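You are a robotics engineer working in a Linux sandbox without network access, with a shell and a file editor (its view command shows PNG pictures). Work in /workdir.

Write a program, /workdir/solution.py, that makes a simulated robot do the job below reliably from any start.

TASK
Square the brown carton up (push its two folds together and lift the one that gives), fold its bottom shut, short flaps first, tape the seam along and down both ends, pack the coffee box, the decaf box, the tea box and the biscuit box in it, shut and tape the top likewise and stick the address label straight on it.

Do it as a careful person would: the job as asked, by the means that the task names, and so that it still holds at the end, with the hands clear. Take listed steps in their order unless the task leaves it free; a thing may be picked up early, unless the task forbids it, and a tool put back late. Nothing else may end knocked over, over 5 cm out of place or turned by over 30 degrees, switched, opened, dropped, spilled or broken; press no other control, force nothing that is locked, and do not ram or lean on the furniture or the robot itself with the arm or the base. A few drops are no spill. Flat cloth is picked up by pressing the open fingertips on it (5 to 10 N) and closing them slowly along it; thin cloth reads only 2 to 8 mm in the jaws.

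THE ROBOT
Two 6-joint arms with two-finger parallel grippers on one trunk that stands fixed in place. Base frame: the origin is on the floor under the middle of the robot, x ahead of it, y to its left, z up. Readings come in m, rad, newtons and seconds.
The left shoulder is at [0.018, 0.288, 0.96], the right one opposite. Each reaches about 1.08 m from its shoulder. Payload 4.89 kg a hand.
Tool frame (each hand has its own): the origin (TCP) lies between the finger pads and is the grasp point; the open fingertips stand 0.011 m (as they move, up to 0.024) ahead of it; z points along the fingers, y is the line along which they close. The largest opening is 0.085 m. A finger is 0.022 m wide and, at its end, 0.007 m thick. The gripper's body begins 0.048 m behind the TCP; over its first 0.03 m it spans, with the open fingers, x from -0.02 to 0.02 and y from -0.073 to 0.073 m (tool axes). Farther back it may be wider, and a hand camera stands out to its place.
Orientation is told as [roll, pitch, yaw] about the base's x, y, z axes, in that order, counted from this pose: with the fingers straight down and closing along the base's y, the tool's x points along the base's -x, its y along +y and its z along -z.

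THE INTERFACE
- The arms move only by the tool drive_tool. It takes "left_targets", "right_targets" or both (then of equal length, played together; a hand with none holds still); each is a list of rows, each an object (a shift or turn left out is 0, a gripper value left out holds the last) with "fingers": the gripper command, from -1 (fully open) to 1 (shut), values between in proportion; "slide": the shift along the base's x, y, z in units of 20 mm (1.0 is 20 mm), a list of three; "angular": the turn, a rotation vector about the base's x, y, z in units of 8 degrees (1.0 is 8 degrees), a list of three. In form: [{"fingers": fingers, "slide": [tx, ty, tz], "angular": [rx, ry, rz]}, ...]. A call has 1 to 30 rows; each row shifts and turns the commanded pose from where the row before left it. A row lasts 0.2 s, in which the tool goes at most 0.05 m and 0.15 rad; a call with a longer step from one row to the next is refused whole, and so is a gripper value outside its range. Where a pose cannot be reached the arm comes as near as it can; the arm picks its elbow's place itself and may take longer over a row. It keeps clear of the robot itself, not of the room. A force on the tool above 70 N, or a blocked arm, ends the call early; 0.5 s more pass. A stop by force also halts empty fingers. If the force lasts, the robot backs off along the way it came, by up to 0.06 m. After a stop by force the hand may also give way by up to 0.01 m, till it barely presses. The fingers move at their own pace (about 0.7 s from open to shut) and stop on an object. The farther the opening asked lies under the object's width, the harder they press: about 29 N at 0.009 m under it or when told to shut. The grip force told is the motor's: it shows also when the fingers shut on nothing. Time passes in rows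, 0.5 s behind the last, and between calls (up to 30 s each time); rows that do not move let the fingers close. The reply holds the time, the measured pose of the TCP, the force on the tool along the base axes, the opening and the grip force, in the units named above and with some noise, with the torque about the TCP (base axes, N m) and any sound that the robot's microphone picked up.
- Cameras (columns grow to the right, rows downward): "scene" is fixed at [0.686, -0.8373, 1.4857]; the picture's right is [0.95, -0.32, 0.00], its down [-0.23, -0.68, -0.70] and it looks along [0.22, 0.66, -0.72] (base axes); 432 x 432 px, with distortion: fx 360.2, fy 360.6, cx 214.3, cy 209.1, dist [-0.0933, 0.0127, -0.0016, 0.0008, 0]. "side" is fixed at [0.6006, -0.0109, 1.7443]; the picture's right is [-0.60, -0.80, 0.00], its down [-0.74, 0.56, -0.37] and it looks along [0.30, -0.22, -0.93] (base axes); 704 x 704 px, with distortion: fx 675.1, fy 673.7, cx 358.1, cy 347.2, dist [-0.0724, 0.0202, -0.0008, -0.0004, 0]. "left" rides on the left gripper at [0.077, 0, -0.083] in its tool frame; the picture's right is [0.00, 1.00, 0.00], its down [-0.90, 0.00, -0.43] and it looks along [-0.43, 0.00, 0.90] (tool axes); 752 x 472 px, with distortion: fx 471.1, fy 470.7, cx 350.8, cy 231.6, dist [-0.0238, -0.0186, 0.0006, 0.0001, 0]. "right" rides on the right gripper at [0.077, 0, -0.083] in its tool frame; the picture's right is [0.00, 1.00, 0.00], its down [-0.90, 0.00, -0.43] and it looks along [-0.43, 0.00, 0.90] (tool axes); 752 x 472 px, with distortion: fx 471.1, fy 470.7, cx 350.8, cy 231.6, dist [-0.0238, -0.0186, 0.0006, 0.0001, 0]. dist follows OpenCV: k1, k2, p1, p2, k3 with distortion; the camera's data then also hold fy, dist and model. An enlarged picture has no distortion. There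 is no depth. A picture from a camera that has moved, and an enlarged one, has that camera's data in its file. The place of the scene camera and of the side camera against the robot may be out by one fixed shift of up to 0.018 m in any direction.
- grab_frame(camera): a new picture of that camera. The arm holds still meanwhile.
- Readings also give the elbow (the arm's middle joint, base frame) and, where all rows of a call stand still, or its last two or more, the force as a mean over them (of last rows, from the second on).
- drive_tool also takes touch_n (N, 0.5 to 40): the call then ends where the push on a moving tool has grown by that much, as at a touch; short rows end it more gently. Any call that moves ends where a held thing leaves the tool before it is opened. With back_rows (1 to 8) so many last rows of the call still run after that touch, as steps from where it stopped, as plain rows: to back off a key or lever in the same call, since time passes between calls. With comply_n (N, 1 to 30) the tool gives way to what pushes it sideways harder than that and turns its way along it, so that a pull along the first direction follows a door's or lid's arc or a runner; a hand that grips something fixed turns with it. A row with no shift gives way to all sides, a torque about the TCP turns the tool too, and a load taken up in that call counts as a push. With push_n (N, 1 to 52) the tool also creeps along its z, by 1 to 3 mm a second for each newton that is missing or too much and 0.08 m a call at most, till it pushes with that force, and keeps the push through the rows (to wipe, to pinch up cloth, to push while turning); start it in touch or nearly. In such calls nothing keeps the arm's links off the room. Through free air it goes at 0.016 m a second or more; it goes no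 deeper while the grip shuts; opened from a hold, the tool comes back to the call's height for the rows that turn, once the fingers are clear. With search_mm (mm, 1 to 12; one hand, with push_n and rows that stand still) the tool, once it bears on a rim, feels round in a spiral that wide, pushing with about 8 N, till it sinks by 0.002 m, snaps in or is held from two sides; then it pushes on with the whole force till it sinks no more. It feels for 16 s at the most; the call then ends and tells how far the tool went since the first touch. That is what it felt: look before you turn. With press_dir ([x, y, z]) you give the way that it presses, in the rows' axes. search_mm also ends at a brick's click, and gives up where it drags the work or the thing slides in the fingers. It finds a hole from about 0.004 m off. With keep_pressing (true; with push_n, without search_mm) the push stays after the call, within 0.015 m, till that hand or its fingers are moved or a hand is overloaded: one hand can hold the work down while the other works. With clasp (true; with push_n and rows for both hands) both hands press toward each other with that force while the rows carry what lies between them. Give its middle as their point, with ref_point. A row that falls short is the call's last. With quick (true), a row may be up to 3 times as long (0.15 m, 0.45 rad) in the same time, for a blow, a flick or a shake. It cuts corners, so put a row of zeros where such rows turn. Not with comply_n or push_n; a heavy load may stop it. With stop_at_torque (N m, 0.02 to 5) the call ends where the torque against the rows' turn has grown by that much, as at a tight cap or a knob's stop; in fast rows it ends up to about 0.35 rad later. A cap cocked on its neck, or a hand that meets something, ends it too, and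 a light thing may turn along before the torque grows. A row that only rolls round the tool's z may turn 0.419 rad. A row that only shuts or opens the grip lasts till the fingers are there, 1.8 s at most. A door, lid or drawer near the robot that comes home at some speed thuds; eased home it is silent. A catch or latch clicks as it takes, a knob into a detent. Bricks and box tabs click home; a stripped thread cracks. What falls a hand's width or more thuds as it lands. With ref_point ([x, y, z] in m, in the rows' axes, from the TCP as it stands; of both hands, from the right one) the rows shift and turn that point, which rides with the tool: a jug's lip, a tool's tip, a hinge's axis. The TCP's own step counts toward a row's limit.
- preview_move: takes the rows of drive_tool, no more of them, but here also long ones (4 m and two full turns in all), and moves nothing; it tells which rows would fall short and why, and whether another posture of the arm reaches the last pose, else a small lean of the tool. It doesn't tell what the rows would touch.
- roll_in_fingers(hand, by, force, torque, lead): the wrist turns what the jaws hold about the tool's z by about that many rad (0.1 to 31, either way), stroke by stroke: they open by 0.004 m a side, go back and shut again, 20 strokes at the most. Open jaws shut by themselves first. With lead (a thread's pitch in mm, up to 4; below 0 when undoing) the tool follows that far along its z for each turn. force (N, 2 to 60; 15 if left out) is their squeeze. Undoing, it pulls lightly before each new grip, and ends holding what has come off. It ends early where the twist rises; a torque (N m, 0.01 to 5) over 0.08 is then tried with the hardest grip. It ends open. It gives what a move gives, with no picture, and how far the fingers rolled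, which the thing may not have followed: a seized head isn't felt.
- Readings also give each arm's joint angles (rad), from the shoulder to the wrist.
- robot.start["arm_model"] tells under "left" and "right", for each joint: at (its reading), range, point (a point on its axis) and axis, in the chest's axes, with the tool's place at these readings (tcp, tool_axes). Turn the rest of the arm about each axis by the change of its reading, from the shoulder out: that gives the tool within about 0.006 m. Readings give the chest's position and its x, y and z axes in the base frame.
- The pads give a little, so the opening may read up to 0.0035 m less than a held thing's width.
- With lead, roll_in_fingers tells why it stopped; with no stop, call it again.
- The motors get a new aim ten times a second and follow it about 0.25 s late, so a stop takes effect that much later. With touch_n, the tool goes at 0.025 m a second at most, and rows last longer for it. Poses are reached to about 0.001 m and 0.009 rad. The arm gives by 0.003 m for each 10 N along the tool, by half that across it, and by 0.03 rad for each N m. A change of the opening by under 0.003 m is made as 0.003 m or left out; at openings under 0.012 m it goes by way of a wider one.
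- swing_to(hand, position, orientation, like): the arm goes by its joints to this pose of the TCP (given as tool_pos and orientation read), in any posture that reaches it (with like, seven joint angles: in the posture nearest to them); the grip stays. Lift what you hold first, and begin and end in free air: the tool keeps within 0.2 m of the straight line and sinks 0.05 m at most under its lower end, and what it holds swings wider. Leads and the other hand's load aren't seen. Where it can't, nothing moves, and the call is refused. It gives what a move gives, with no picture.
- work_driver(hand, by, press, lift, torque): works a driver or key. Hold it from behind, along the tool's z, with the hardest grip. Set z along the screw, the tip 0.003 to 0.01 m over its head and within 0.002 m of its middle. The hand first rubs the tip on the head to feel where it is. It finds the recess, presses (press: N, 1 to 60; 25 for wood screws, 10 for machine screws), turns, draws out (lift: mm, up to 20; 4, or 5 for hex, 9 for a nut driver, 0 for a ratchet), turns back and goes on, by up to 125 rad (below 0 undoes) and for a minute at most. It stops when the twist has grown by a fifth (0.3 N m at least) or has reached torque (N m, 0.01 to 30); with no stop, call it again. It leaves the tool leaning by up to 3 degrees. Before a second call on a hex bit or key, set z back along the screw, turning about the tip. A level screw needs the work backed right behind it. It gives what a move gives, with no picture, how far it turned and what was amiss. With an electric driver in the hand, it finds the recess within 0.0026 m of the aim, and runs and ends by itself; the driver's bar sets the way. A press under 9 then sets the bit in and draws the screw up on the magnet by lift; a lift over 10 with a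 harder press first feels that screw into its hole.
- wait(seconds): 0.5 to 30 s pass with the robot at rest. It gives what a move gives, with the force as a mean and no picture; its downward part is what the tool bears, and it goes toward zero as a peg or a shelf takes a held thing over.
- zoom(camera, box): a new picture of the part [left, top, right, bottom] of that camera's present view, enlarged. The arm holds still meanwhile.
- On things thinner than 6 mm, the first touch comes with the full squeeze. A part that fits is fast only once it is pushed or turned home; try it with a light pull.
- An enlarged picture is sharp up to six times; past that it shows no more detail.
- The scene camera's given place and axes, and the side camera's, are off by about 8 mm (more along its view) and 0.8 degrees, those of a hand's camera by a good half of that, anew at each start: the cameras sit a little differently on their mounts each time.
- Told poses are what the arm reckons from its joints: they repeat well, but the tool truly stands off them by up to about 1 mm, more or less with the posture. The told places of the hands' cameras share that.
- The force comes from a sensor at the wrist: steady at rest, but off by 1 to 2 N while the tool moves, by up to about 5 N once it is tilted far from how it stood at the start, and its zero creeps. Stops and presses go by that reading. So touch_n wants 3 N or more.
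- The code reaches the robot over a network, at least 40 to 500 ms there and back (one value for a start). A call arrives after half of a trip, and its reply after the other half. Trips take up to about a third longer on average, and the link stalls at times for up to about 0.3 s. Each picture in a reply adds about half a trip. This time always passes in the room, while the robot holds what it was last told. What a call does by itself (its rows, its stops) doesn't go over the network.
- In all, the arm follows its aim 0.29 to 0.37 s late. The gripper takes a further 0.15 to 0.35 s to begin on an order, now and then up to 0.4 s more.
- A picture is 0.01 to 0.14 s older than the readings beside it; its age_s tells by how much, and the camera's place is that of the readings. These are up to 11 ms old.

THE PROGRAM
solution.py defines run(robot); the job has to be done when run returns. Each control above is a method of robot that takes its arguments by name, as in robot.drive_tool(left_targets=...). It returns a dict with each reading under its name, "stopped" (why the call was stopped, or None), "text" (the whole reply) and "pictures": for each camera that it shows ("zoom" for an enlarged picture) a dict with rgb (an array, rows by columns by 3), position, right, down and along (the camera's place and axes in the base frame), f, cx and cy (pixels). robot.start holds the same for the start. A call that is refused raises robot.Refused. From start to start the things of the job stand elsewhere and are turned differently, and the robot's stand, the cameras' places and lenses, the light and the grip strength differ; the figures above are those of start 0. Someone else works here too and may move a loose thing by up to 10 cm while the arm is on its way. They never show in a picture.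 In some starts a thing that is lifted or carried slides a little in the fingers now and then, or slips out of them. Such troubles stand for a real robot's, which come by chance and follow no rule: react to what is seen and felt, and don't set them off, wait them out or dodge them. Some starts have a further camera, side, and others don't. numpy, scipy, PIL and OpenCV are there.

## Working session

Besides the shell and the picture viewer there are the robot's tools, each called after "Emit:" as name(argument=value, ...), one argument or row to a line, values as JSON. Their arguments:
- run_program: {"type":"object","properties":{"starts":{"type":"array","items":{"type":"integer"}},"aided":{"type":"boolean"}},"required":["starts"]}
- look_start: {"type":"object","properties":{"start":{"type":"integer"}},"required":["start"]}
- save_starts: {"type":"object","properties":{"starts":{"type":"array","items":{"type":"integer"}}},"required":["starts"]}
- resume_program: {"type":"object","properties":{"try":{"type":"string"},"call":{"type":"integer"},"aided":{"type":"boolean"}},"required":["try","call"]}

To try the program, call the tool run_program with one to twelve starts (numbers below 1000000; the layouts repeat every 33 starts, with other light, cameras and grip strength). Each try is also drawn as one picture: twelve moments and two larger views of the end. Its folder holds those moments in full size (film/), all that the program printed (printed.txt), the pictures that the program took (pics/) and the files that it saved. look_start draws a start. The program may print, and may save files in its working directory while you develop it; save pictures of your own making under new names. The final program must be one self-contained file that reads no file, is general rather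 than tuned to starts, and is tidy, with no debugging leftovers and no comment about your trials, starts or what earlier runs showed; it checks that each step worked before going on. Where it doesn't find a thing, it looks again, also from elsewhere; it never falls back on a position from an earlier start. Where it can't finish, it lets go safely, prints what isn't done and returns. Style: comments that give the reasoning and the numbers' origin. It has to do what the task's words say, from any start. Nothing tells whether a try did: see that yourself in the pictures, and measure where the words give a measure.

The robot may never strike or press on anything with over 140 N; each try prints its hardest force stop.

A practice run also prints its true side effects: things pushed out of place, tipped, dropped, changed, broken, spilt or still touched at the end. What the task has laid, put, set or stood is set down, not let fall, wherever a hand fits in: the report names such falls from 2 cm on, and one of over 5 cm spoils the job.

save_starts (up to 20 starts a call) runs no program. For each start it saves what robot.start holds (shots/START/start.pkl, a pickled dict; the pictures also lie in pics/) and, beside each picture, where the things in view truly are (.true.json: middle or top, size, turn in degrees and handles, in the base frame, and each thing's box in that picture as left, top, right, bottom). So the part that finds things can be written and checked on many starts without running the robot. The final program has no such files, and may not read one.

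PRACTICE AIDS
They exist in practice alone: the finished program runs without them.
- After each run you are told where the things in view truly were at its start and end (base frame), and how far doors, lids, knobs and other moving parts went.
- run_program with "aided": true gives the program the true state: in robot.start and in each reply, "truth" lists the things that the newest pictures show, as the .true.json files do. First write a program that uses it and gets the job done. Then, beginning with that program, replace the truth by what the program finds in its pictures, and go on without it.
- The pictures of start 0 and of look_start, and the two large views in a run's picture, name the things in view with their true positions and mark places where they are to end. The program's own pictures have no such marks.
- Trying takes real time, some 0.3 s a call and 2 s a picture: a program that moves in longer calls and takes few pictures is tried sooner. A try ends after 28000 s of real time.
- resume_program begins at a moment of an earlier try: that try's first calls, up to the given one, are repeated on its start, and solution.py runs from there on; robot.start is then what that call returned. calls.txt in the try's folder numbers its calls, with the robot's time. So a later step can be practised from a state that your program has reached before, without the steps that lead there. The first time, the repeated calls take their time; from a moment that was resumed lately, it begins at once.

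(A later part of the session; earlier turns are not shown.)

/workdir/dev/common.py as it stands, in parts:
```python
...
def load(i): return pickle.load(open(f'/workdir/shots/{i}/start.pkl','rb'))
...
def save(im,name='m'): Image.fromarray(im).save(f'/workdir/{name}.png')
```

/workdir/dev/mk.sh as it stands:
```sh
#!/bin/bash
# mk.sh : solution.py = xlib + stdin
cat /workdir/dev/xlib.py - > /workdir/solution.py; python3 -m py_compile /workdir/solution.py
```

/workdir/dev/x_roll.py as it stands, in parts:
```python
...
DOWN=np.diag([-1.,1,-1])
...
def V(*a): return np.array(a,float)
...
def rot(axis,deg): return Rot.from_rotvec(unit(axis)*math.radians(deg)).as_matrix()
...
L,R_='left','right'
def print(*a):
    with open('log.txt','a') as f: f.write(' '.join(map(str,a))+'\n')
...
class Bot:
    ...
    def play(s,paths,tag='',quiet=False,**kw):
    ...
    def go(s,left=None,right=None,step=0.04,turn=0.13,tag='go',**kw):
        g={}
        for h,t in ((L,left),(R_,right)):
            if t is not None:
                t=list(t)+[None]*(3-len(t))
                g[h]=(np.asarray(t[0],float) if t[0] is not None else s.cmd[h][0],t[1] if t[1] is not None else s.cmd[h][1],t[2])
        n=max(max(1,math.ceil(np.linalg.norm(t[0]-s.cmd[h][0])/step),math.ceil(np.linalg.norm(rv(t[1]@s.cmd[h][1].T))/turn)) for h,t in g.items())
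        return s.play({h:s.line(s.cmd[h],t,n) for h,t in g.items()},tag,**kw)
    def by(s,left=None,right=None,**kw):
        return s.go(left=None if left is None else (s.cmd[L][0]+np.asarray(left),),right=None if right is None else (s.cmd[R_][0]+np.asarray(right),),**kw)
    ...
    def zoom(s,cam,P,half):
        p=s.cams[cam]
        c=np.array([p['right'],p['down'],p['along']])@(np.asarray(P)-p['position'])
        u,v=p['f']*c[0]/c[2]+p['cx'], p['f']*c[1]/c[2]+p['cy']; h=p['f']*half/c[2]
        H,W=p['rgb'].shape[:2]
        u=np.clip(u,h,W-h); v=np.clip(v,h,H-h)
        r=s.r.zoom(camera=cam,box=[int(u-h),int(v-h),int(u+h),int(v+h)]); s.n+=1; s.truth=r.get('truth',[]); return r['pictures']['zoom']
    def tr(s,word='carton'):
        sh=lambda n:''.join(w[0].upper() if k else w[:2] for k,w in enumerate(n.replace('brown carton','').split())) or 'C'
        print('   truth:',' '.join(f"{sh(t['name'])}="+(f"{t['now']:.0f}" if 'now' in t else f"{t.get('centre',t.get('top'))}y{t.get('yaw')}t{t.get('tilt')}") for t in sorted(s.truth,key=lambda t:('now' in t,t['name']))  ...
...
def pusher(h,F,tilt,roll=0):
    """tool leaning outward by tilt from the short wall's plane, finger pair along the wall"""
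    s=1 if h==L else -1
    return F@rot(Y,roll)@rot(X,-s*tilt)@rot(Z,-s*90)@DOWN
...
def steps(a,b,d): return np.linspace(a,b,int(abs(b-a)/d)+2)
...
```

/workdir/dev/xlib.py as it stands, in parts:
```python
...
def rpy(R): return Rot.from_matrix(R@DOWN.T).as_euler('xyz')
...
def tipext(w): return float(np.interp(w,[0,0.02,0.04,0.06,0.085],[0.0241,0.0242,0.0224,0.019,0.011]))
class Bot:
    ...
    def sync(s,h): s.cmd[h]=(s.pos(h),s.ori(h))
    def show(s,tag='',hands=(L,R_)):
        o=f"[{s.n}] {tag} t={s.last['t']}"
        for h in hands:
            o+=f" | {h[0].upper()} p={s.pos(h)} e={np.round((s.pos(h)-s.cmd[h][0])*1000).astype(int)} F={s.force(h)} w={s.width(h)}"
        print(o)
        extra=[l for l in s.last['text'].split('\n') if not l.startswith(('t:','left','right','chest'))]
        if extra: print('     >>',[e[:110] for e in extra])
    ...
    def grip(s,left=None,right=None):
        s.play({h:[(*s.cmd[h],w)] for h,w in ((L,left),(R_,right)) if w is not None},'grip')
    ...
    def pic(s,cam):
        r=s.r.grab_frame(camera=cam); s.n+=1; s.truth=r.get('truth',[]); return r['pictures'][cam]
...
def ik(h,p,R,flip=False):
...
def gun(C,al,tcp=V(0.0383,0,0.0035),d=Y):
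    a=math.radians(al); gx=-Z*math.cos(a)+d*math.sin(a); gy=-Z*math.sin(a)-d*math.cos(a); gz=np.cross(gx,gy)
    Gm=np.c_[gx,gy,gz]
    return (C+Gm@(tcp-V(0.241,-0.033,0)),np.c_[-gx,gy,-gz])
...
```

View /workdir/m.png

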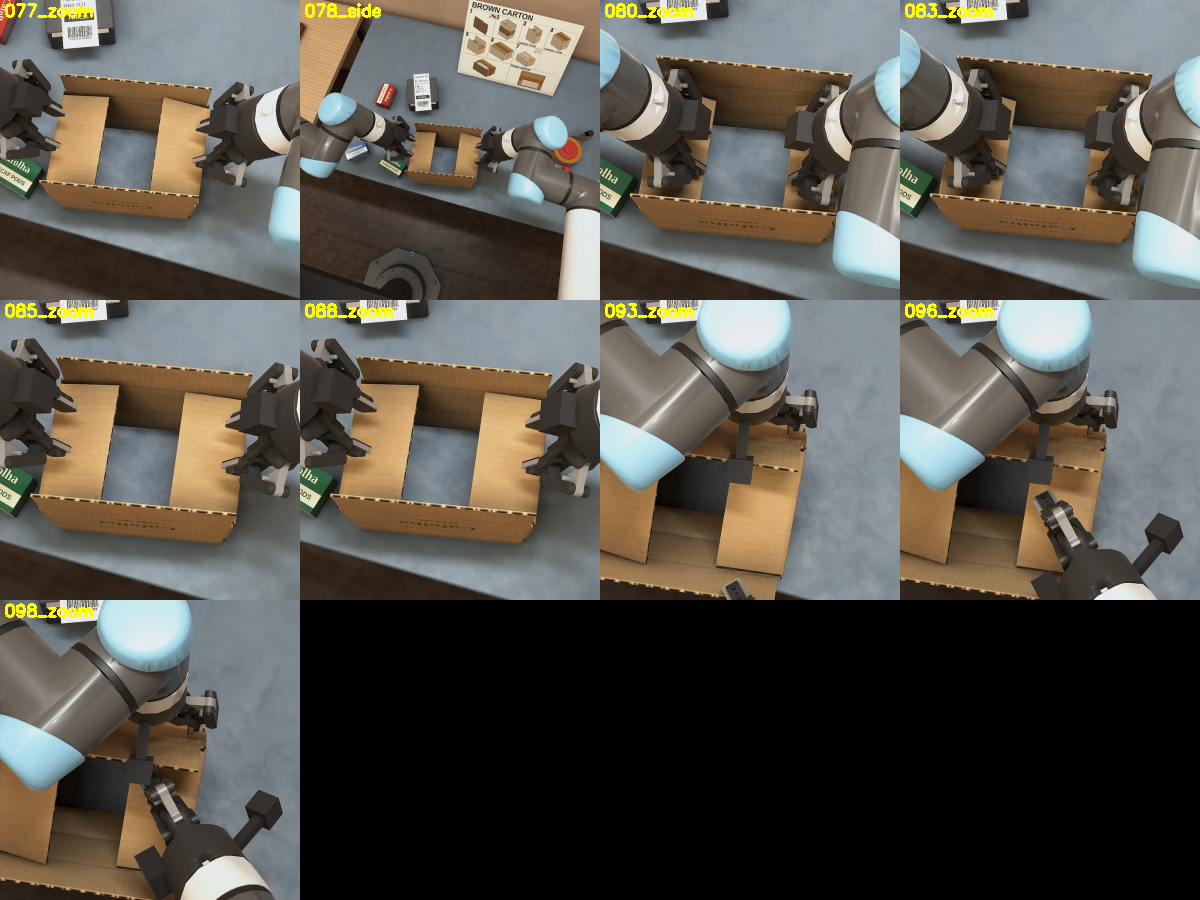

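```bash
cd /workdir
dev/mk.sh <<'E'
def run(robot):
    b=Bot(robot); b.cams={'side':robot.grab_frame(camera='side')['pictures']['side']}
    F=rot(Z,9.6); ex,ey=F[:,0],F[:,1]; S=V(0.664,-0.1095,0.866)
    def look(): b.zoom('side',S+V(0,0,0.06),0.17); b.tr()
    b.go(left=(b.cmd[L][0]*V(1,1,0)+Z*1.07,),right=(b.cmd[R_][0]*V(1,1,0)+Z*1.09-ey*0.05,))
    RB=F@DOWN
    RA=F@rot(Z,35)@rot(Y,-55)@rot(Z,90)@DOWN
    hold=lambda z: (S+ex*0.03+Z*(0.047+0.0035+z+0.011),RB,0.085)
    def near(sig,gap=0):
        a=math.radians(sig); d=Z*math.cos(a)+ex*math.sin(a); n=-ex*math.cos(a)+Z*math.sin(a)
        P=S-ex*0.075+Z*0.051+d*np.interp(sig,[0,90],[0.058,0.050])+n*(0.0035+gap+0.011*abs(n@RA[:,0])+0.0075*abs(n@RA[:,1]))
        return (P-RA[:,2]*0.024,RA,0)
    b.go(right=(near(0,0.05)[0]+Z*0.11,RA,0)); b.go(left=hold(0.13),right=near(0,0.04))
    b.go(left=hold(0.04)); b.go(left=hold(-0.003),step=0.008); look()
    for a0,a1 in ((-15,20),(20,50),(50,93)):
        b.play({R_:[near(x) for x in steps(a0,a1,5)]},f'near{a1}'); look()
    b.go(left=hold(0.13),step=0.02); look()
    b.play({R_:[near(x) for x in steps(93,20,8)]},'rel'); b.go(right=(near(0,0.05)[0]+Z*0.05-ey*0.1,)); look()
    w=0.0; RF=pusher(L,F,20)
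    def far(sig,gap=0,up=0):
        a=math.radians(sig); d=Z*math.cos(a)-ex*math.sin(a); n=ex*math.cos(a)+Z*math.sin(a)
        P=S+ex*0.075+Z*(0.051+up)+d*np.interp(sig,[0,90],[0.060,0.050])+n*(0.0035+gap+0.011*abs(n@RF[:,0])+0.0075*abs(n@RF[:,1]))
        return (P-RF[:,2]*0.024,RF,w)
    b.go(left=far(0,0.03,0.08)); b.go(left=far(0,0.03))
    for a0,a1 in ((-15,40),(40,93)):
        b.play({L:[far(x) for x in steps(a0,a1,5)]},f'far{a1}'); look()
    b.play({L:[far(x) for x in steps(93,20,8)]},'rel'); b.by(left=Z*0.08); look()
E
```

```text
(no output)
```

Emit:
resume_program(
  try="019_start10",
  call=58,
  aided=true,
)

```text
start 10: the program ran to its end; ended at 126 s after 27 calls; force stops 0; side effects: none; picture: runs/022_start10/film.png
truly, at the start (base frame, m): brown carton middle [0.668, -0.135, 0.742], turned -81.0 degrees; coffee box middle [0.874, 0.213, 0.761], turned 178.0 degrees; brown carton inside top [0.623, -0.142, 0.818], turned -81.0 degrees; decaf box middle [0.603, 0.089, 0.761], turned -105.0 degrees; tea box middle [0.734, 0.113, 0.76], turned -42.0 degrees; biscuit box middle [0.618, 0.244, 0.759], turned -51.0 degrees; address label middle [0.91, 0.062, 0.815], turned -69.0 degrees; brown carton back wall middle [0.691, -0.284, 0.751], turned to 178.0 degrees (shut 90.0, open 0.0); brown carton right wall middle [0.696, -0.318, 0.744], turned to 2.0 degrees (shut 90.0, open 0.0); brown carton back bottom flap middle [0.603, -0.297, 0.751], turned to 0.0 degrees (shut 90.0, open 0.0); brown carton right bottom flap middle [0.612, -0.331, 0.744], turned to -0.0 degrees (shut 90.0, open 0.0); brown carton back top flap middle [0.778, -0.27, 0.751], turned to 0.0 degrees (shut 90.0, open 0.0); brown carton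 front bottom flap middle [0.58, -0.149, 0.742], turned to 0.0 degrees (shut 90.0, open 0.0); brown carton left wall middle [0.662, -0.101, 0.748], turned to 2.0 degrees (shut 90.0, open 0.0); brown carton front top flap middle [0.755, -0.122, 0.742], turned to 0.0 degrees (shut 90.0, open 0.0); brown carton left bottom flap middle [0.578, -0.114, 0.748], turned to 0.0 degrees (shut 90.0, open 0.0)
truly, at the end (base frame, m): brown carton middle [0.639, -0.11, 0.866], turned -72.0 degrees; coffee box middle [0.874, 0.213, 0.761], turned 178.0 degrees; brown carton inside top [0.712, -0.086, 0.911], turned -72.0 degrees; decaf box middle [0.603, 0.089, 0.761], turned -105.0 degrees; tea box middle [0.734, 0.113, 0.76], turned -42.0 degrees; biscuit box middle [0.618, 0.244, 0.759], turned -51.0 degrees; address label middle [0.91, 0.062, 0.815], turned -69.0 degrees; brown carton back bottom flap middle [0.787, -0.068, 0.955], turned to 0.0 degrees (shut 90.0, open 0.0); brown carton front bottom flap middle [0.639, -0.11, 0.955], turned to -0.5 degrees (shut 90.0, open 0.0); brown carton right bottom flap middle [0.738, -0.161, 0.927], turned to 69.3 degrees (shut 90.0, open 0.0); brown carton left bottom flap middle [0.687, -0.017, 0.927], turned to 68.5 degrees (shut 90.0, open 0.0); brown carton back wall middle [0.787, -0.068, 0.866], turned to 92.7 degrees (shut 90.0, open 0.0); brown carton right wall middle [0.748, -0.195, 0.866], turned to 87.3 degrees (shut 90.0, open 0.0); brown carton left wall middle [0.678, 0.017, 0.866], turned to 87.3 degrees (shut 90.0, open 0.0); brown carton back top flap middle [0.786, -0.069, 0.778], turned to 1.4 degrees (shut 90.0, open 0.0); brown carton front top flap middle [0.639, -0.11, 0.778], turned to -0.4 degrees (shut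 90.0, open 0.0)
truly, parts that move: brown carton back wall turns from 90 (shut) to 0 (open) degrees: 178 at the start, 92.5 to 178 on the way, 92.7 at the end; brown carton right wall turns from 90 (shut) to 0 (open) degrees: 2 at the start, 2 to 87.5 on the way, 87.3 at the end; brown carton back bottom flap turns from 90 (shut) to 0 (open) degrees: 0 at the start, 0 to 0 on the way, 0 at the end; brown carton right bottom flap turns from 90 (shut) to 0 (open) degrees: -0 at the start, -0 to 91.1 on the way, 69.3 at the end; brown carton back top flap turns from 90 (shut) to 0 (open) degrees: 0 at the start, 0 to 2.9 on the way, 1.4 at the end; brown carton front bottom flap turns from 90 (shut) to 0 (open) degrees: 0 at the start, -0.5 to 6.3 on the way, -0.5 at the end; brown carton left wall turns from 90 (shut) to 0 (open) degrees: 2 at the start, 2 to 87.5 on the way, 87.3 at the end; brown carton front top flap turns from 90 (shut) to 0 (open) degrees: 0 at the start, -0.8 to 0.7 on the way, -0.4 at the end
```

```bash
cd /workdir; W=175 dev/l 40; python3 dev/mont.py last 4 300 80-130
```

```text
/workdir/runs/022_start10/
[1] go t=86.4 | L p=[0.6445 0.0035 1.0701] e=[0 0 0] F=[-0.2  0.3 -0.3] w=0.04 | R p=[ 0.689  -0.2651  1.0901] e=[ 1 -1  0] F=[-0.3 -0.5 -1.9] w=0.04
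[2] go t=88.9 | R p=[ 0.5136 -0.1463  1.099 ] e=[0 0 0] F=[ 0.3 -0.6 -1.4] w=0.0
[3] go t=92.2 | L p=[ 0.6936 -0.1046  1.0574] e=[0 0 0] F=[0.5 0.4 0.4] w=0.0852 | R p=[ 0.524  -0.1452  0.9882] e=[ 1  0 -1] F=[ 0.2 -0.5 -0.6] w=0.0
[4] go t=93.5 | L p=[ 0.6937 -0.1046  0.967 ] e=[ 0  0 -1] F=[-0.6  0.2  0.8] w=0.0852
[5] go t=95.4 | L p=[ 0.6935 -0.1044  0.9244] e=[0 0 0] F=[0.2 0.2 2.6] w=0.0852
   truth: C=[0.586, -0.115, 0.866]y-80.0t90 in=[0.661, -0.102, 0.911]y-80.0tNone baBF=0 baTF=0 baW=93 frBF=-0 frTF=1 leBF=91 leW=87 riBF=91 riTF=-0 riW=87
[7] near20 t=98.1 | R p=[ 0.586  -0.1356  0.9874] e=[ 1 -1  0] F=[-3.1 -0.4  0.8] w=0.0
   truth: C=[0.601, -0.115, 0.867]y-78.0t90 in=[0.676, -0.099, 0.911]y-78.0tNone baBF=0 baTF=3 baW=93 frBF=6 frTF=0 leBF=90 leW=87 riBF=91 riTF=-0 riW=87
[9] near50 t=100.5 | R p=[ 0.6101 -0.1307  0.973 ] e=[ 0 -1  0] F=[-4.1 -0.8  1. ] w=0.0
   truth: C=[0.627, -0.111, 0.866]y-75.0t90 in=[0.701, -0.091, 0.911]y-75.0tNone baBF=0 baTF=3 baW=93 frBF=5 frTF=-0 leBF=91 leW=87 riBF=91 riTF=-0 riW=87
[11] near93 t=103.5 | R p=[ 0.6258 -0.1287  0.939 ] e=[ 0 -1  1] F=[-3.7 -2.9  0.9] w=0.0
   truth: C=[0.646, -0.107, 0.866]y-74.0t90 in=[0.72, -0.086, 0.911]y-74.0tNone baBF=0 baTF=3 baW=93 frBF=2 frTF=-1 leBF=91 leW=87 riBF=91 riTF=-0 riW=87
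[13] go t=105.7 | L p=[ 0.6939 -0.1043  1.057 ] e=[ 0  0 -1] F=[0.3 0.2 0. ] w=0.0852
   truth: C=[0.648, -0.107, 0.866]y-74.0t90 in=[0.722, -0.086, 0.911]y-74.0tNone baBF=0 baW=92 frBF=1 frTF=-1 leBF=85 leTF=0 leW=88 riBF=69 riTF=-0 riW=88
[15] rel t=108.8 | R p=[ 0.5865 -0.1351  0.9869] e=[ 1 -1  0] F=[ 0.2 -0.1 -1.5] w=0.0
[16] go t=110.3 | R p=[ 0.5319 -0.2456  1.0387] e=[ 2 -1  0] F=[-0.7 -0.2 -1.3] w=0.0
   truth: C=[0.648, -0.107, 0.866]y-74.0t90 in=[0.722, -0.086, 0.911]y-74.0tNone baBF=0 baTF=2 baW=92 frBF=1 frTF=-1 leBF=85 leW=88 riBF=69 riTF=-0 riW=88
[18] go t=113.8 | L p=[ 0.7772 -0.0822  1.0792] e=[0 0 0] F=[-0.5 -0.1 -0.1] w=0.0
[19] go t=114.9 | L p=[ 0.7772 -0.0824  0.9994] e=[0 0 0] F=[0.8 0.4 0.4] w=0.0
[20] far40 t=118.2 | L p=[ 0.71   -0.0934  0.9892] e=[0 0 0] F=[-0.1 -0.4  0.5] w=0.0
   truth: C=[0.648, -0.107, 0.866]y-74.0t90 in=[0.722, -0.086, 0.911]y-74.0tNone baBF=0 baTF=2 baW=92 frBF=1 frTF=-1 leBF=85 leW=88 riBF=69 riW=88
[22] far93 t=121.4 | L p=[ 0.6866 -0.0973  0.9444] e=[0 0 0] F=[ 0.9 -0.5  1.5] w=0.0
   truth: C=[0.64, -0.109, 0.866]y-74.0t88 in=[0.712, -0.088, 0.914]y-74.0tNone baBF=0 baTF=2 baW=93 frBF=-0 frTF=-0 leBF=68 leTF=0 leW=87 riBF=69 riW=87
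[24] rel t=124.5 | L p=[ 0.7274 -0.0903  0.9972] e=[-1  0 -1] F=[ 0.   0.4 -0.3] w=0.0
[25] go t=125.6 | L p=[ 0.7277 -0.0907  1.0773] e=[ 0  0 -1] F=[-0.1  0.7  0.4] w=0.0
   truth: C=[0.639, -0.11, 0.866]y-72.0t90 in=[0.712, -0.086, 0.911]y-72.0tNone baBF=0 baTF=1 baW=93 frBF=-0 frTF=-0 leBF=68 leW=87 riBF=69 riW=87
/workdir/runs/022_start10 9
```

View /workdir/m.png

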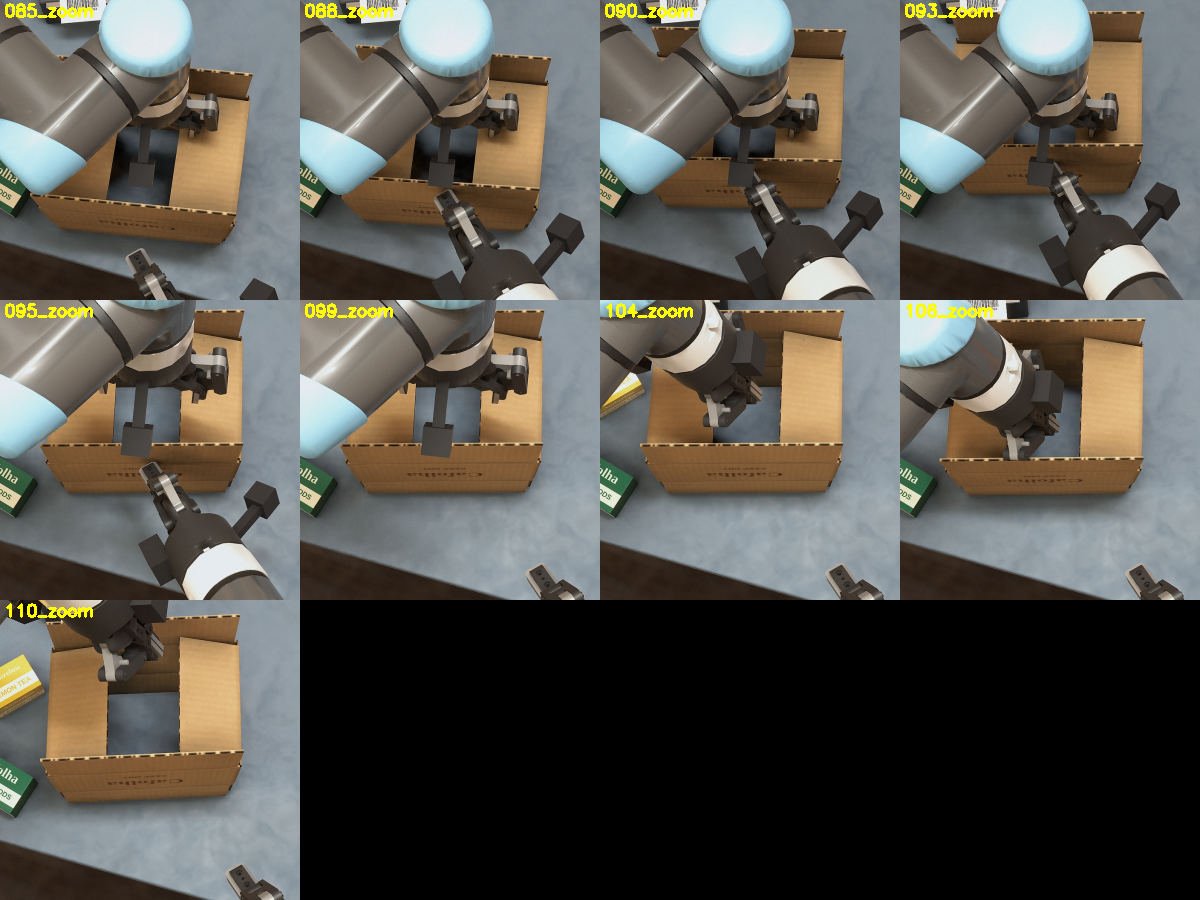

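```bash
cd /workdir
dev/mk.sh <<'E'
def run(robot):
    b=Bot(robot); b.cams={'side':robot.grab_frame(camera='side')['pictures']['side']}
    F=rot(Z,9.6); ex,ey=F[:,0],F[:,1]; S=V(0.664,-0.1095,0.866)
    def look(): b.zoom('side',S+V(0,0,0.06),0.17); b.tr()
    b.go(left=(b.cmd[L][0]*V(1,1,0)+Z*1.07,),right=(b.cmd[R_][0]*V(1,1,0)+Z*1.09-ey*0.05,))
    RB=F@rot(Z,-179)@DOWN
    hold=lambda z: (S+ex*0.042+Z*(0.047+0.0035+z+0.011),RB,0.085)
    def top(s,R,sig,r,dz=0):
        a=math.radians(sig); d=Z*math.cos(a)-s*ex*math.sin(a); n=s*ex*math.cos(a)+Z*math.sin(a)
        P=S+s*ex*0.075+Z*(0.051+dz)+d*r+n*0.0035
        return (P-R[:,2]*0.024,R,0)
    RA=F@rot(Y,-22)@DOWN
    b.go(left=hold(0.13),right=(top(-1,RA,0,0.075,0.06)[0]-ey*0.15,RA,0))
    b.go(left=hold(0.04)); b.go(left=hold(-0.003),step=0.008)
    b.go(right=top(-1,RA,0,0.075,0.06)); b.go(right=top(-1,RA,0,0.075,0.015)); look()
    b.go(right=top(-1,RA,0,0.075,-0.01),touch_n=4,step=0.004); dz=b.cmd[R_][0][2]-top(-1,RA,0,0.075)[0][2]; print('dz',dz); look()
    rr=lambda s: np.interp(s,[0,30,60,90],[0.072,0.072,0.066,0.052])
    for a0,a1 in ((0,10),(10,20),(20,35),(35,60),(60,92)):
        b.play({R_:[top(-1,RA,x,rr(x),dz*max(0,1-x/90)+0.004*max(0,(x-60)/30)) for x in steps(a0,a1,3)]},f'near{a1}'); look()
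    b.go(left=hold(0.13),step=0.02); look()
    b.by(right=Z*0.08-ex*0.06,step=0.02); b.by(right=-ey*0.25); look()
    RF=F@DOWN
    b.go(left=(top(1,RF,0,0.075,0.06)[0],F@rot(Z,-90)@DOWN,0));b.go(left=top(1,RF,0,0.075,0.06)); b.go(left=top(1,RF,0,0.075,0.015))
    b.go(left=top(1,RF,0,0.075,-0.01),touch_n=4,step=0.004); dz=b.cmd[L][0][2]-top(1,RF,0,0.075)[0][2]; print('dz',dz); look()
    for a0,a1 in ((0,10),(10,20),(20,35),(35,60),(60,92)):
        b.play({L:[top(1,RF,x,rr(x),dz*max(0,1-x/90)) for x in steps(a0,a1,3)]},f'far{a1}'); look()
    b.by(left=Z*0.08+ex*0.04,step=0.02); b.by(left=ey*0.2); look()
E
```

```text
(no output)
```

Emit:
resume_program(
  try="019_start10",
  call=58,
  aided=true,
)

```text
start 10: the program ran to its end; ended at 142 s after 43 calls; force stops 0; side effects: none; picture: runs/023_start10/film.png
truly, at the start (base frame, m): brown carton middle [0.668, -0.135, 0.742], turned -81.0 degrees; coffee box middle [0.874, 0.213, 0.761], turned 178.0 degrees; brown carton inside top [0.623, -0.142, 0.818], turned -81.0 degrees; decaf box middle [0.603, 0.089, 0.761], turned -105.0 degrees; tea box middle [0.734, 0.113, 0.76], turned -42.0 degrees; biscuit box middle [0.618, 0.244, 0.759], turned -51.0 degrees; address label middle [0.91, 0.062, 0.815], turned -69.0 degrees; brown carton back wall middle [0.691, -0.284, 0.751], turned to 178.0 degrees (shut 90.0, open 0.0); brown carton right wall middle [0.696, -0.318, 0.744], turned to 2.0 degrees (shut 90.0, open 0.0); brown carton back bottom flap middle [0.603, -0.297, 0.751], turned to 0.0 degrees (shut 90.0, open 0.0); brown carton right bottom flap middle [0.612, -0.331, 0.744], turned to -0.0 degrees (shut 90.0, open 0.0); brown carton back top flap middle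 [0.778, -0.27, 0.751], turned to 0.0 degrees (shut 90.0, open 0.0); brown carton front bottom flap middle [0.58, -0.149, 0.742], turned to 0.0 degrees (shut 90.0, open 0.0); brown carton left wall middle [0.662, -0.101, 0.748], turned to 2.0 degrees (shut 90.0, open 0.0); brown carton front top flap middle [0.755, -0.122, 0.742], turned to 0.0 degrees (shut 90.0, open 0.0); brown carton left bottom flap middle [0.578, -0.114, 0.748], turned to 0.0 degrees (shut 90.0, open 0.0)
truly, at the end (base frame, m): brown carton middle [0.576, -0.121, 0.866], turned -80.0 degrees; coffee box middle [0.874, 0.213, 0.761], turned 178.0 degrees; brown carton inside top [0.652, -0.108, 0.911], turned -80.0 degrees; decaf box middle [0.603, 0.089, 0.761], turned -105.0 degrees; tea box middle [0.734, 0.113, 0.76], turned -42.0 degrees; biscuit box middle [0.618, 0.244, 0.759], turned -51.0 degrees; address label middle [0.91, 0.062, 0.815], turned -69.0 degrees; brown carton left bottom flap middle [0.639, -0.037, 0.915], turned to 87.3 degrees (shut 90.0, open 0.0); brown carton left wall middle [0.634, 0.001, 0.866], turned to 88.9 degrees (shut 90.0, open 0.0); brown carton back bottom flap middle [0.701, -0.103, 0.944], turned to 45.5 degrees (shut 90.0, open 0.0); brown carton right bottom flap middle [0.665, -0.182, 0.915], turned to 87.5 degrees (shut 90.0, open 0.0); brown carton right wall middle [0.671, -0.22, 0.866], turned to 88.9 degrees (shut 90.0, open 0.0); brown carton front bottom flap middle [0.602, -0.117, 0.945], turned to 42.3 degrees (shut 90.0, open 0.0); brown carton back wall middle [0.728, -0.098, 0.866], turned to 91.1 degrees (shut 90.0, open 0.0); brown carton left top flap middle [0.634, 0.001, 0.782], turned to 0.0 degrees (shut 90.0, open 0.0); brown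 carton right top flap middle [0.671, -0.22, 0.782], turned to -0.0 degrees (shut 90.0, open 0.0)
truly, parts that move: brown carton back wall turns from 90 (shut) to 0 (open) degrees: 178 at the start, 90.5 to 178 on the way, 91.1 at the end; brown carton right wall turns from 90 (shut) to 0 (open) degrees: 2 at the start, 2 to 89.5 on the way, 88.9 at the end; brown carton back bottom flap turns from 90 (shut) to 0 (open) degrees: 0 at the start, 0 to 90.3 on the way, 45.5 at the end; brown carton right bottom flap turns from 90 (shut) to 0 (open) degrees: -0 at the start, -0 to 90.9 on the way, 87.5 at the end; brown carton back top flap turns from 90 (shut) to 0 (open) degrees: 0 at the start, -3.3 to 10.1 on the way, 1 at the end; brown carton front bottom flap turns from 90 (shut) to 0 (open) degrees: 0 at the start, 0 to 86 on the way, 42.3 at the end; brown carton left wall turns from 90 (shut) to 0 (open) degrees: 2 at the start, 2 to 89.5 on the way, 88.9 at the end; brown carton front top flap turns from 90 (shut) to 0 (open) degrees: 0 at the start, -0.2 to 2.4 on the way, -0.2 at the end
```

```bash
cd /workdir; W=165 dev/l 70 | sed 's/in=[^ ]* [^ ]* [^ ]* //'
```

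```text
/workdir/runs/023_start10/
[1] go t=86.5 | L p=[0.6444 0.0034 1.0706] e=[0 0 1] F=[ 0.1  0.  -0.2] w=0.04 | R p=[ 0.6885 -0.2646  1.0904] e=[0 0 0] F=[-0.2 -0.5 -1.7] w=0.04
[2] go t=89.8 | L p=[ 0.7054 -0.1017  1.057 ] e=[ 0  1 -1] F=[-0.4  0.4  0.1] w=0.0852 | R p=[ 0.6033 -0.2719  1.0754] e=[1 0 1] F=[ 0.8 -0.3  0. ] w=0.0
[3] go t=91.0 | L p=[ 0.7054 -0.1018  0.9677] e=[0 1 0] F=[0.3 0.  0.9] w=0.0852
[4] go t=93.0 | L p=[ 0.7055 -0.102   0.9251] e=[0 0 1] F=[0.6 0.7 2.7] w=0.0852
[5] go t=94.6 | R p=[ 0.5777 -0.1235  1.0747] e=[0 1 0] F=[ 1.  -0.4  0. ] w=0.0
[6] go t=95.7 | R p=[ 0.5773 -0.1244  1.0295] e=[0 0 0] F=[ 1.  -0.5  0.4] w=0.0
   truth: C=[0.586, -0.115, 0.866]y-80.0t90 baBF=0 baTF=0 baW=93 frBF=-0 leBF=91 leTF=0 leW=87 riBF=91 riTF=-0 riW=87
[8] go t=97.7 | R p=[ 0.5775 -0.1242  1.0153] e=[ 0  0 11] F=[ 1.  -0.2  1.2] w=0.0
     >> ['stopped in row 6 (right hand): the force on the tool changed by as much as was asked; the commanded pose now l']
dz 0.0010475874903972393
   truth: C=[0.586, -0.115, 0.866]y-80.0t90 baBF=0 baTF=0 baW=93 frBF=0 leBF=91 leTF=0 leW=87 riBF=91 riTF=-0 riW=87
[10] near10 t=99.6 | R p=[ 0.5896 -0.122   1.0147] e=[-1  0  3] F=[-1.5 -0.7  6. ] w=0.0
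   truth: C=[0.587, -0.115, 0.866]y-80.0t90 baBF=0 baTF=2 baW=93 frBF=8 leBF=90 leTF=0 leW=87 riBF=90 riTF=-0 riW=87
[12] near20 t=101.5 | R p=[ 0.6016 -0.1202  1.013 ] e=[-1  0  4] F=[-1.8 -0.6  8.6] w=0.0
   truth: C=[0.59, -0.115, 0.866]y-80.0t90 baBF=0 baTF=4 baW=92 frBF=15 leBF=90 leTF=0 leW=88 riBF=90 riTF=-0 riW=88
[14] near35 t=103.7 | R p=[ 0.6189 -0.1174  1.0058] e=[0 0 6] F=[ 1.1  0.  11. ] w=0.0
   truth: C=[0.59, -0.115, 0.866]y-80.0t90 baBF=0 baTF=4 baW=92 frBF=30 leBF=90 leTF=0 leW=88 riBF=90 riTF=-0 riW=88
[16] near60 t=106.6 | R p=[ 0.6363 -0.1143  0.9785] e=[0 0 3] F=[1.5 0.5 5.4] w=0.0
   truth: C=[0.588, -0.115, 0.866]y-80.0t90 baBF=0 baTF=2 baW=92 frBF=58 leBF=90 leTF=0 leW=88 riBF=90 riTF=-0 riW=88
[18] near92 t=109.9 | R p=[ 0.6334 -0.1151  0.9487] e=[1 0 3] F=[ 3.8 -0.4  6.6] w=0.0
   truth: C=[0.585, -0.116, 0.866]y-80.0t90 baBF=0 baTF=-0 baW=92 frBF=85 frTF=2 leBF=90 leW=88 riBF=90 riTF=-0 riW=88
[20] go t=112.1 | L p=[ 0.7051 -0.1019  1.057 ] e=[ 0  1 -1] F=[ 0.4 -0.4  0.3] w=0.0852
   truth: C=[0.585, -0.116, 0.866]y-80.0t90 baBF=0 baTF=-0 baW=92 frBF=86 frTF=2 leBF=90 leW=88 riBF=89 riTF=-0 riW=88
[22] go t=114.2 | R p=[ 0.5731 -0.1254  1.0248] e=[ 0 -1  0] F=[ 0.8 -0.3 -0.3] w=0.0
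[23] go t=116.3 | R p=[ 0.6152 -0.3721  1.0254] e=[ 0 -1  0] F=[ 1.6 -0.1 -0.1] w=0.0
   truth: C=[0.583, -0.116, 0.866]y-80.0t90 baBF=0 baTF=0 baW=93 frBF=46 leBF=89 leTF=0 leW=87 riBF=84 riTF=-0 riW=87
[25] go t=119.4 | L p=[ 0.7341 -0.0955  1.0718] e=[-7  1 -4] F=[ 0.8 -0.4  0.2] w=0.0
[26] go t=122.7 | L p=[ 0.7338 -0.0951  1.0715] e=[-8  1 -5] F=[ 0.  -0.3  1. ] w=0.0
[27] go t=123.8 | L p=[ 0.7333 -0.0959  1.0259] e=[-8  1 -5] F=[0.5 0.2 0.9] w=0.0
[28] go t=125.4 | L p=[ 0.7338 -0.0956  1.0167] e=[-8  1 11] F=[-0.2  0.   1.4] w=0.0
     >> ['stopped in row 5 (left hand): the force on the tool changed by as much as was asked; the commanded pose now li']
dz 0.0006999999999999229
   truth: C=[0.583, -0.116, 0.866]y-80.0t90 baBF=0 baTF=0 baW=93 frBF=46 leBF=89 leW=87 riBF=84 riTF=-0 riW=87
[30] far10 t=127.5 | L p=[ 0.7299 -0.0976  1.0165] e=[1 1 3] F=[2.4 0.9 5.8] w=0.0
   truth: C=[0.582, -0.117, 0.866]y-80.0t90 baBF=4 baTF=-1 baW=92 frBF=45 leBF=88 leW=88 riBF=84 riTF=-0 riW=88
[32] far20 t=129.5 | L p=[ 0.7178 -0.0998  1.0151] e=[1 1 5] F=[3.  1.3 9.3] w=0.0
   truth: C=[0.579, -0.119, 0.866]y-80.0t90 baBF=11 baTF=-3 baW=92 frBF=43 leBF=88 leTF=0 leW=88 riBF=84 riTF=-0 riW=88
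[34] far35 t=131.7 | L p=[ 0.7008 -0.1026  1.0088] e=[0 1 7] F=[-0.5  2.2 14.5] w=0.0
   truth: C=[0.582, -0.12, 0.866]y-80.0t90 baBF=27 baTF=-1 baW=91 frBF=42 leBF=87 leTF=0 leW=89 riBF=85 riTF=-0 riW=89
[36] far60 t=134.6 | L p=[ 0.6825 -0.1059  0.9795] e=[-1  0  2] F=[-1.8  0.1  7.2] w=0.0
   truth: C=[0.594, -0.12, 0.867]y-80.0t90 baBF=60 baTF=8 baW=90 frBF=42 frTF=-0 leBF=88 leW=90 riBF=88 riTF=-0 riW=90
[38] far92 t=137.9 | L p=[ 0.6863 -0.1063  0.9452] e=[ 0 -1  3] F=[-1.8 -0.4  6.7] w=0.0
   truth: C=[0.606, -0.117, 0.875]y-80.0t94 baBF=90 baTF=10 baW=91 frBF=42 frTF=-0 leBF=90 leW=89 riBF=90 riTF=-0 riW=89
[40] go t=139.8 | L p=[ 0.7264 -0.0985  1.022 ] e=[ 0  1 -1] F=[0.3 0.2 0.1] w=0.0
[41] go t=141.7 | L p=[0.6929 0.0987 1.022 ] e=[ 0  1 -1] F=[-0.4 -0.6 -0.3] w=0.0
   truth: C=[0.576, -0.121, 0.866]y-80.0t90 baBF=46 baW=91 frBF=42 leBF=87 leTF=0 leW=89 riBF=88 riTF=-0 riW=89
```

```bash
cd /workdir; cp solution.py /tmp/sol023.py; tail -n +$(($(wc -l < dev/xlib.py)+1)) solution.py > dev/x_long.py
tail -5 runs/023_start10/calls.txt | cut -c1-150; ls runs/013_start15/pics runs/015*/pics | grep png | tr '\n' ' '; ls shots/10/pics; python3 dev/mont.py 013 3 400
```

```text
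97 137.9 s drive_tool
98 138.0 s zoom
99 139.8 s drive_tool
100 141.7 s drive_tool
101 141.8 s zoom
000_left.png 000_right.png 000_scene.png 000_side.png 003_right.png 006_right.png 008_right.png 011_right.png 013_right.png 017_right.png 019_right.png 024_right.png 028_right.png 029_scene.png 059_zoom.png 060_scene.png 067_zoom.png 071_zoom.png 073_zoom.png 000_left.json
000_left.png
000_left.true.json
000_right.json
000_right.png
000_right.true.json
000_scene.json
000_scene.png
000_scene.true.json
000_side.json
000_side.png
000_side.true.json
/workdir/runs/013_start15 10
```

View /workdir/m.png

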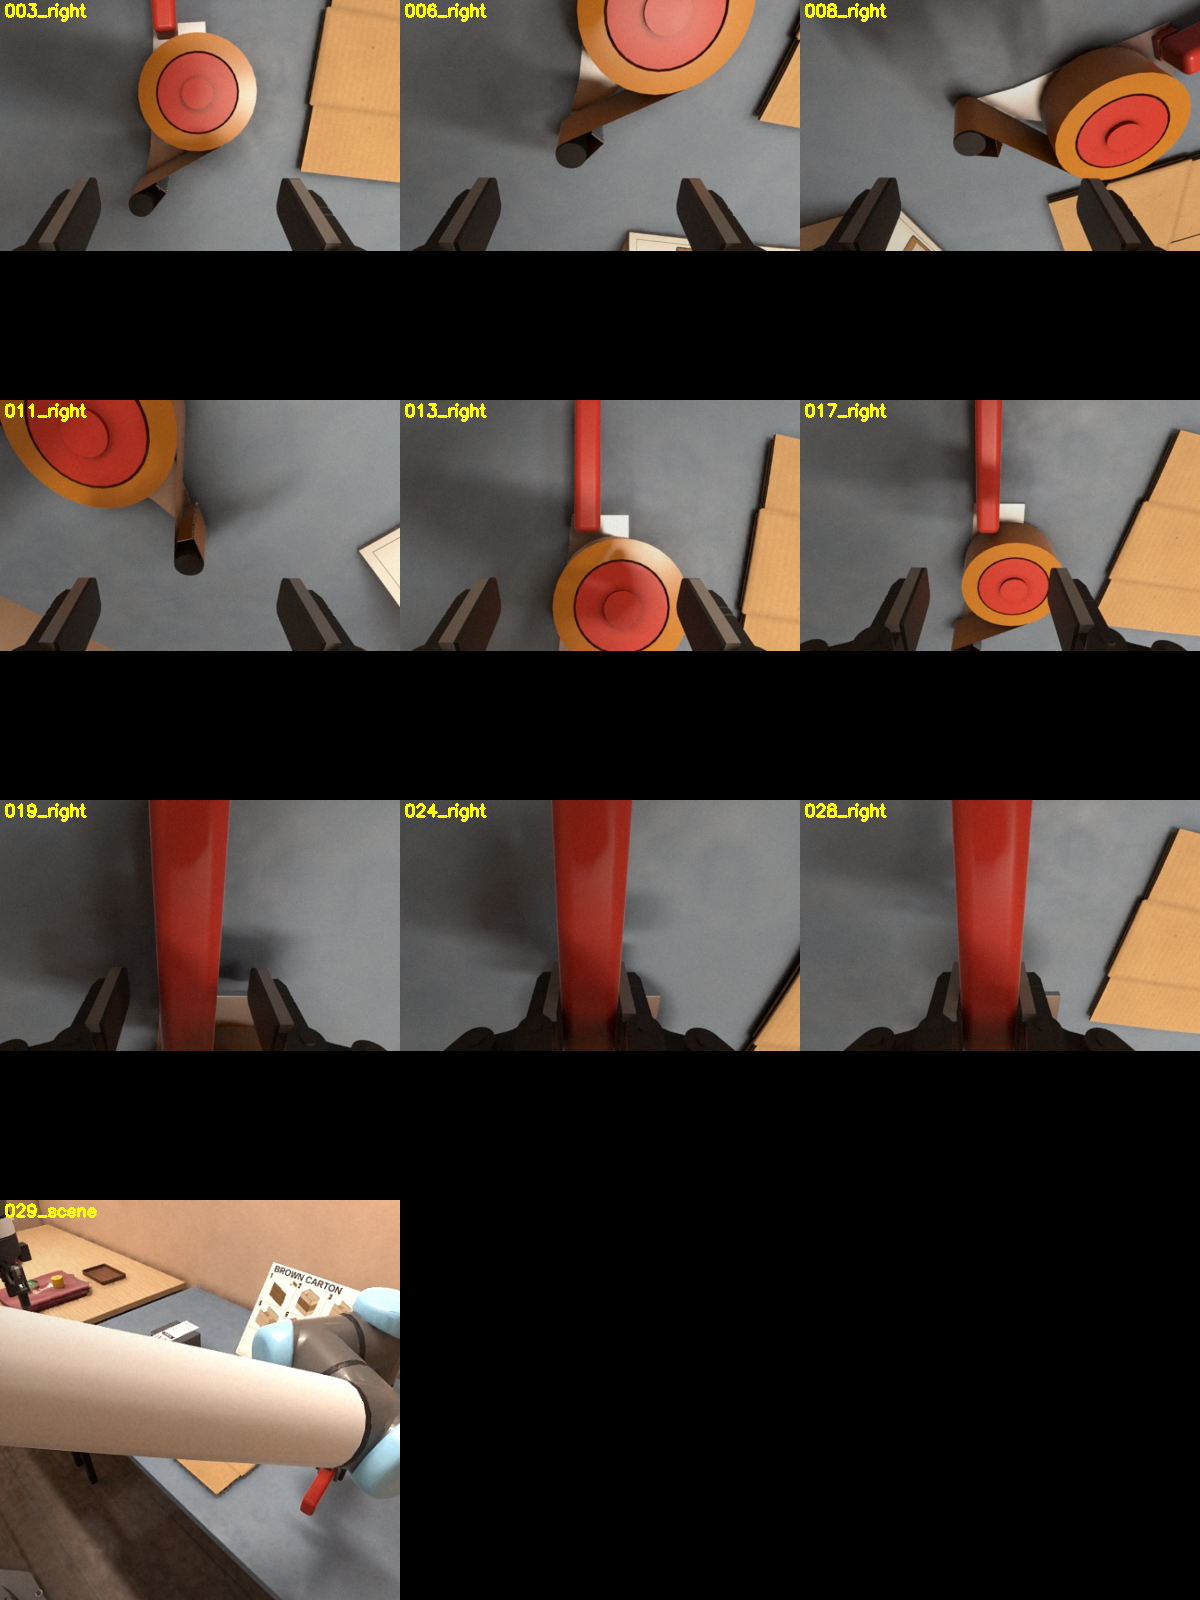

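```bash
cd /workdir; python3 -c "
from PIL import Image
a=Image.open('runs/013_start15/pics/006_right.png').crop((260,190,440,340)).resize((480,400),Image.LANCZOS)
b=Image.open('runs/013_start15/pics/011_right.png').crop((270,190,450,340)).resize((480,400),Image.LANCZOS)
m=Image.new('RGB',(960,400)); m.paste(a,(0,0)); m.paste(b,(480,0)); m=m.point(lambda v:int(255*(v/255)**0.65)); m.save('m.png')"; cat shots/10/pics/000_side.true.json | python3 -c "
import json,sys
for t in json.load(sys.stdin):
    if 'gun' in str(t) or 'tape' in str(t) or 'label' in str(t): print(t)"
```

```text
(no output)
```

View /workdir/m.png

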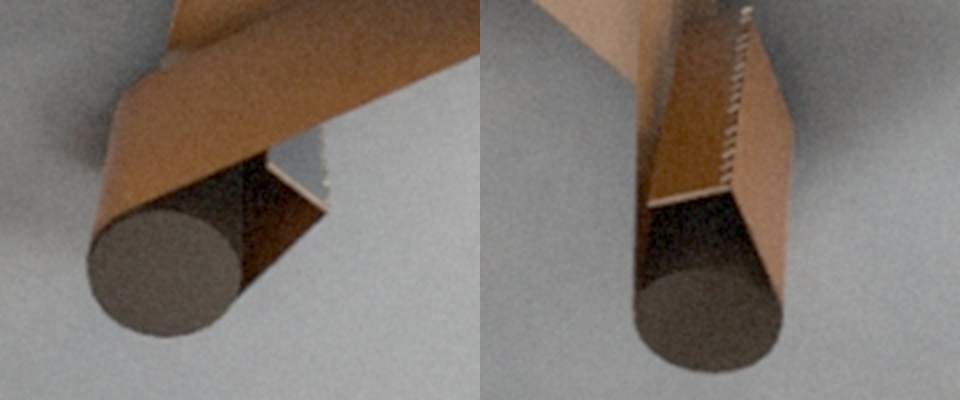

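```bash
cd /workdir
cat >> dev/xlib.py <<'E'
def q7(q): return [float(v) for v in (q[0],q[1],0,*q[2:])]
def swing(b,h,p,R,flip):
    b.last=b.r.swing_to(hand=h,position=[float(v) for v in p],orientation=[float(v) for v in rpy(R)],like=q7(ik(h,p,R,flip)['q'])); b.n+=1; b.cmd[h]=(p,R); b.show('swing',(h,)); print('   q',b.last[h+'_joint angles']); b.sync(h)
E
dev/mk.sh <<'E'
def run(robot):
    b=Bot(robot); b.cams={'side':robot.grab_frame(camera='side')['pictures']['side']}
    F=rot(Z,10); ex,ey=F[:,0],F[:,1]; S=V(0.652,-0.108,0.866)
    def look(): b.zoom('side',S+V(0,0,0.06),0.17); b.tr()
    RH=pusher(L,F,20); w=0.06
    hold=lambda z: (S+ey*0.085+Z*(0.0545+z)-RH@V(-0.011,0,tipext(w)),RH,w)
    G=rot(Z,-10); RG=G@DOWN; PG=V(0.7065,-0.5466,0.7725)+G[:,0]*0.04
    b.go(left=hold(0.11),right=(PG+Z*0.15,RG,0.06)); b.go(left=hold(0.06),right=(PG+Z*0.04,))
    b.go(left=hold(0.0),right=(PG,),step=0.01); look()
    b.go(left=hold(-0.005),step=0.003); look()
    b.grip(right=0); b.by(right=Z*0.03,step=0.01); b.go(right=(V(0.62,-0.55,1.15),DOWN))
    p,R=gun(S-ey*0.26+Z*0.10,40,d=ey); print(ik(R_,p,R,True))
    swing(b,R_,p,R,True); b.pic('side'); b.pic('scene')
    C=S-ey*0.1255
    b.go(right=gun(C-ey*0.03,50,d=ey)); look(); b.pic('scene')
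    b.go(right=gun(C+ey*0.015,50,d=ey),touch_n=4,step=0.004); look(); b.pic('left'); b.pic('scene')
E
```

```text
(no output)
```

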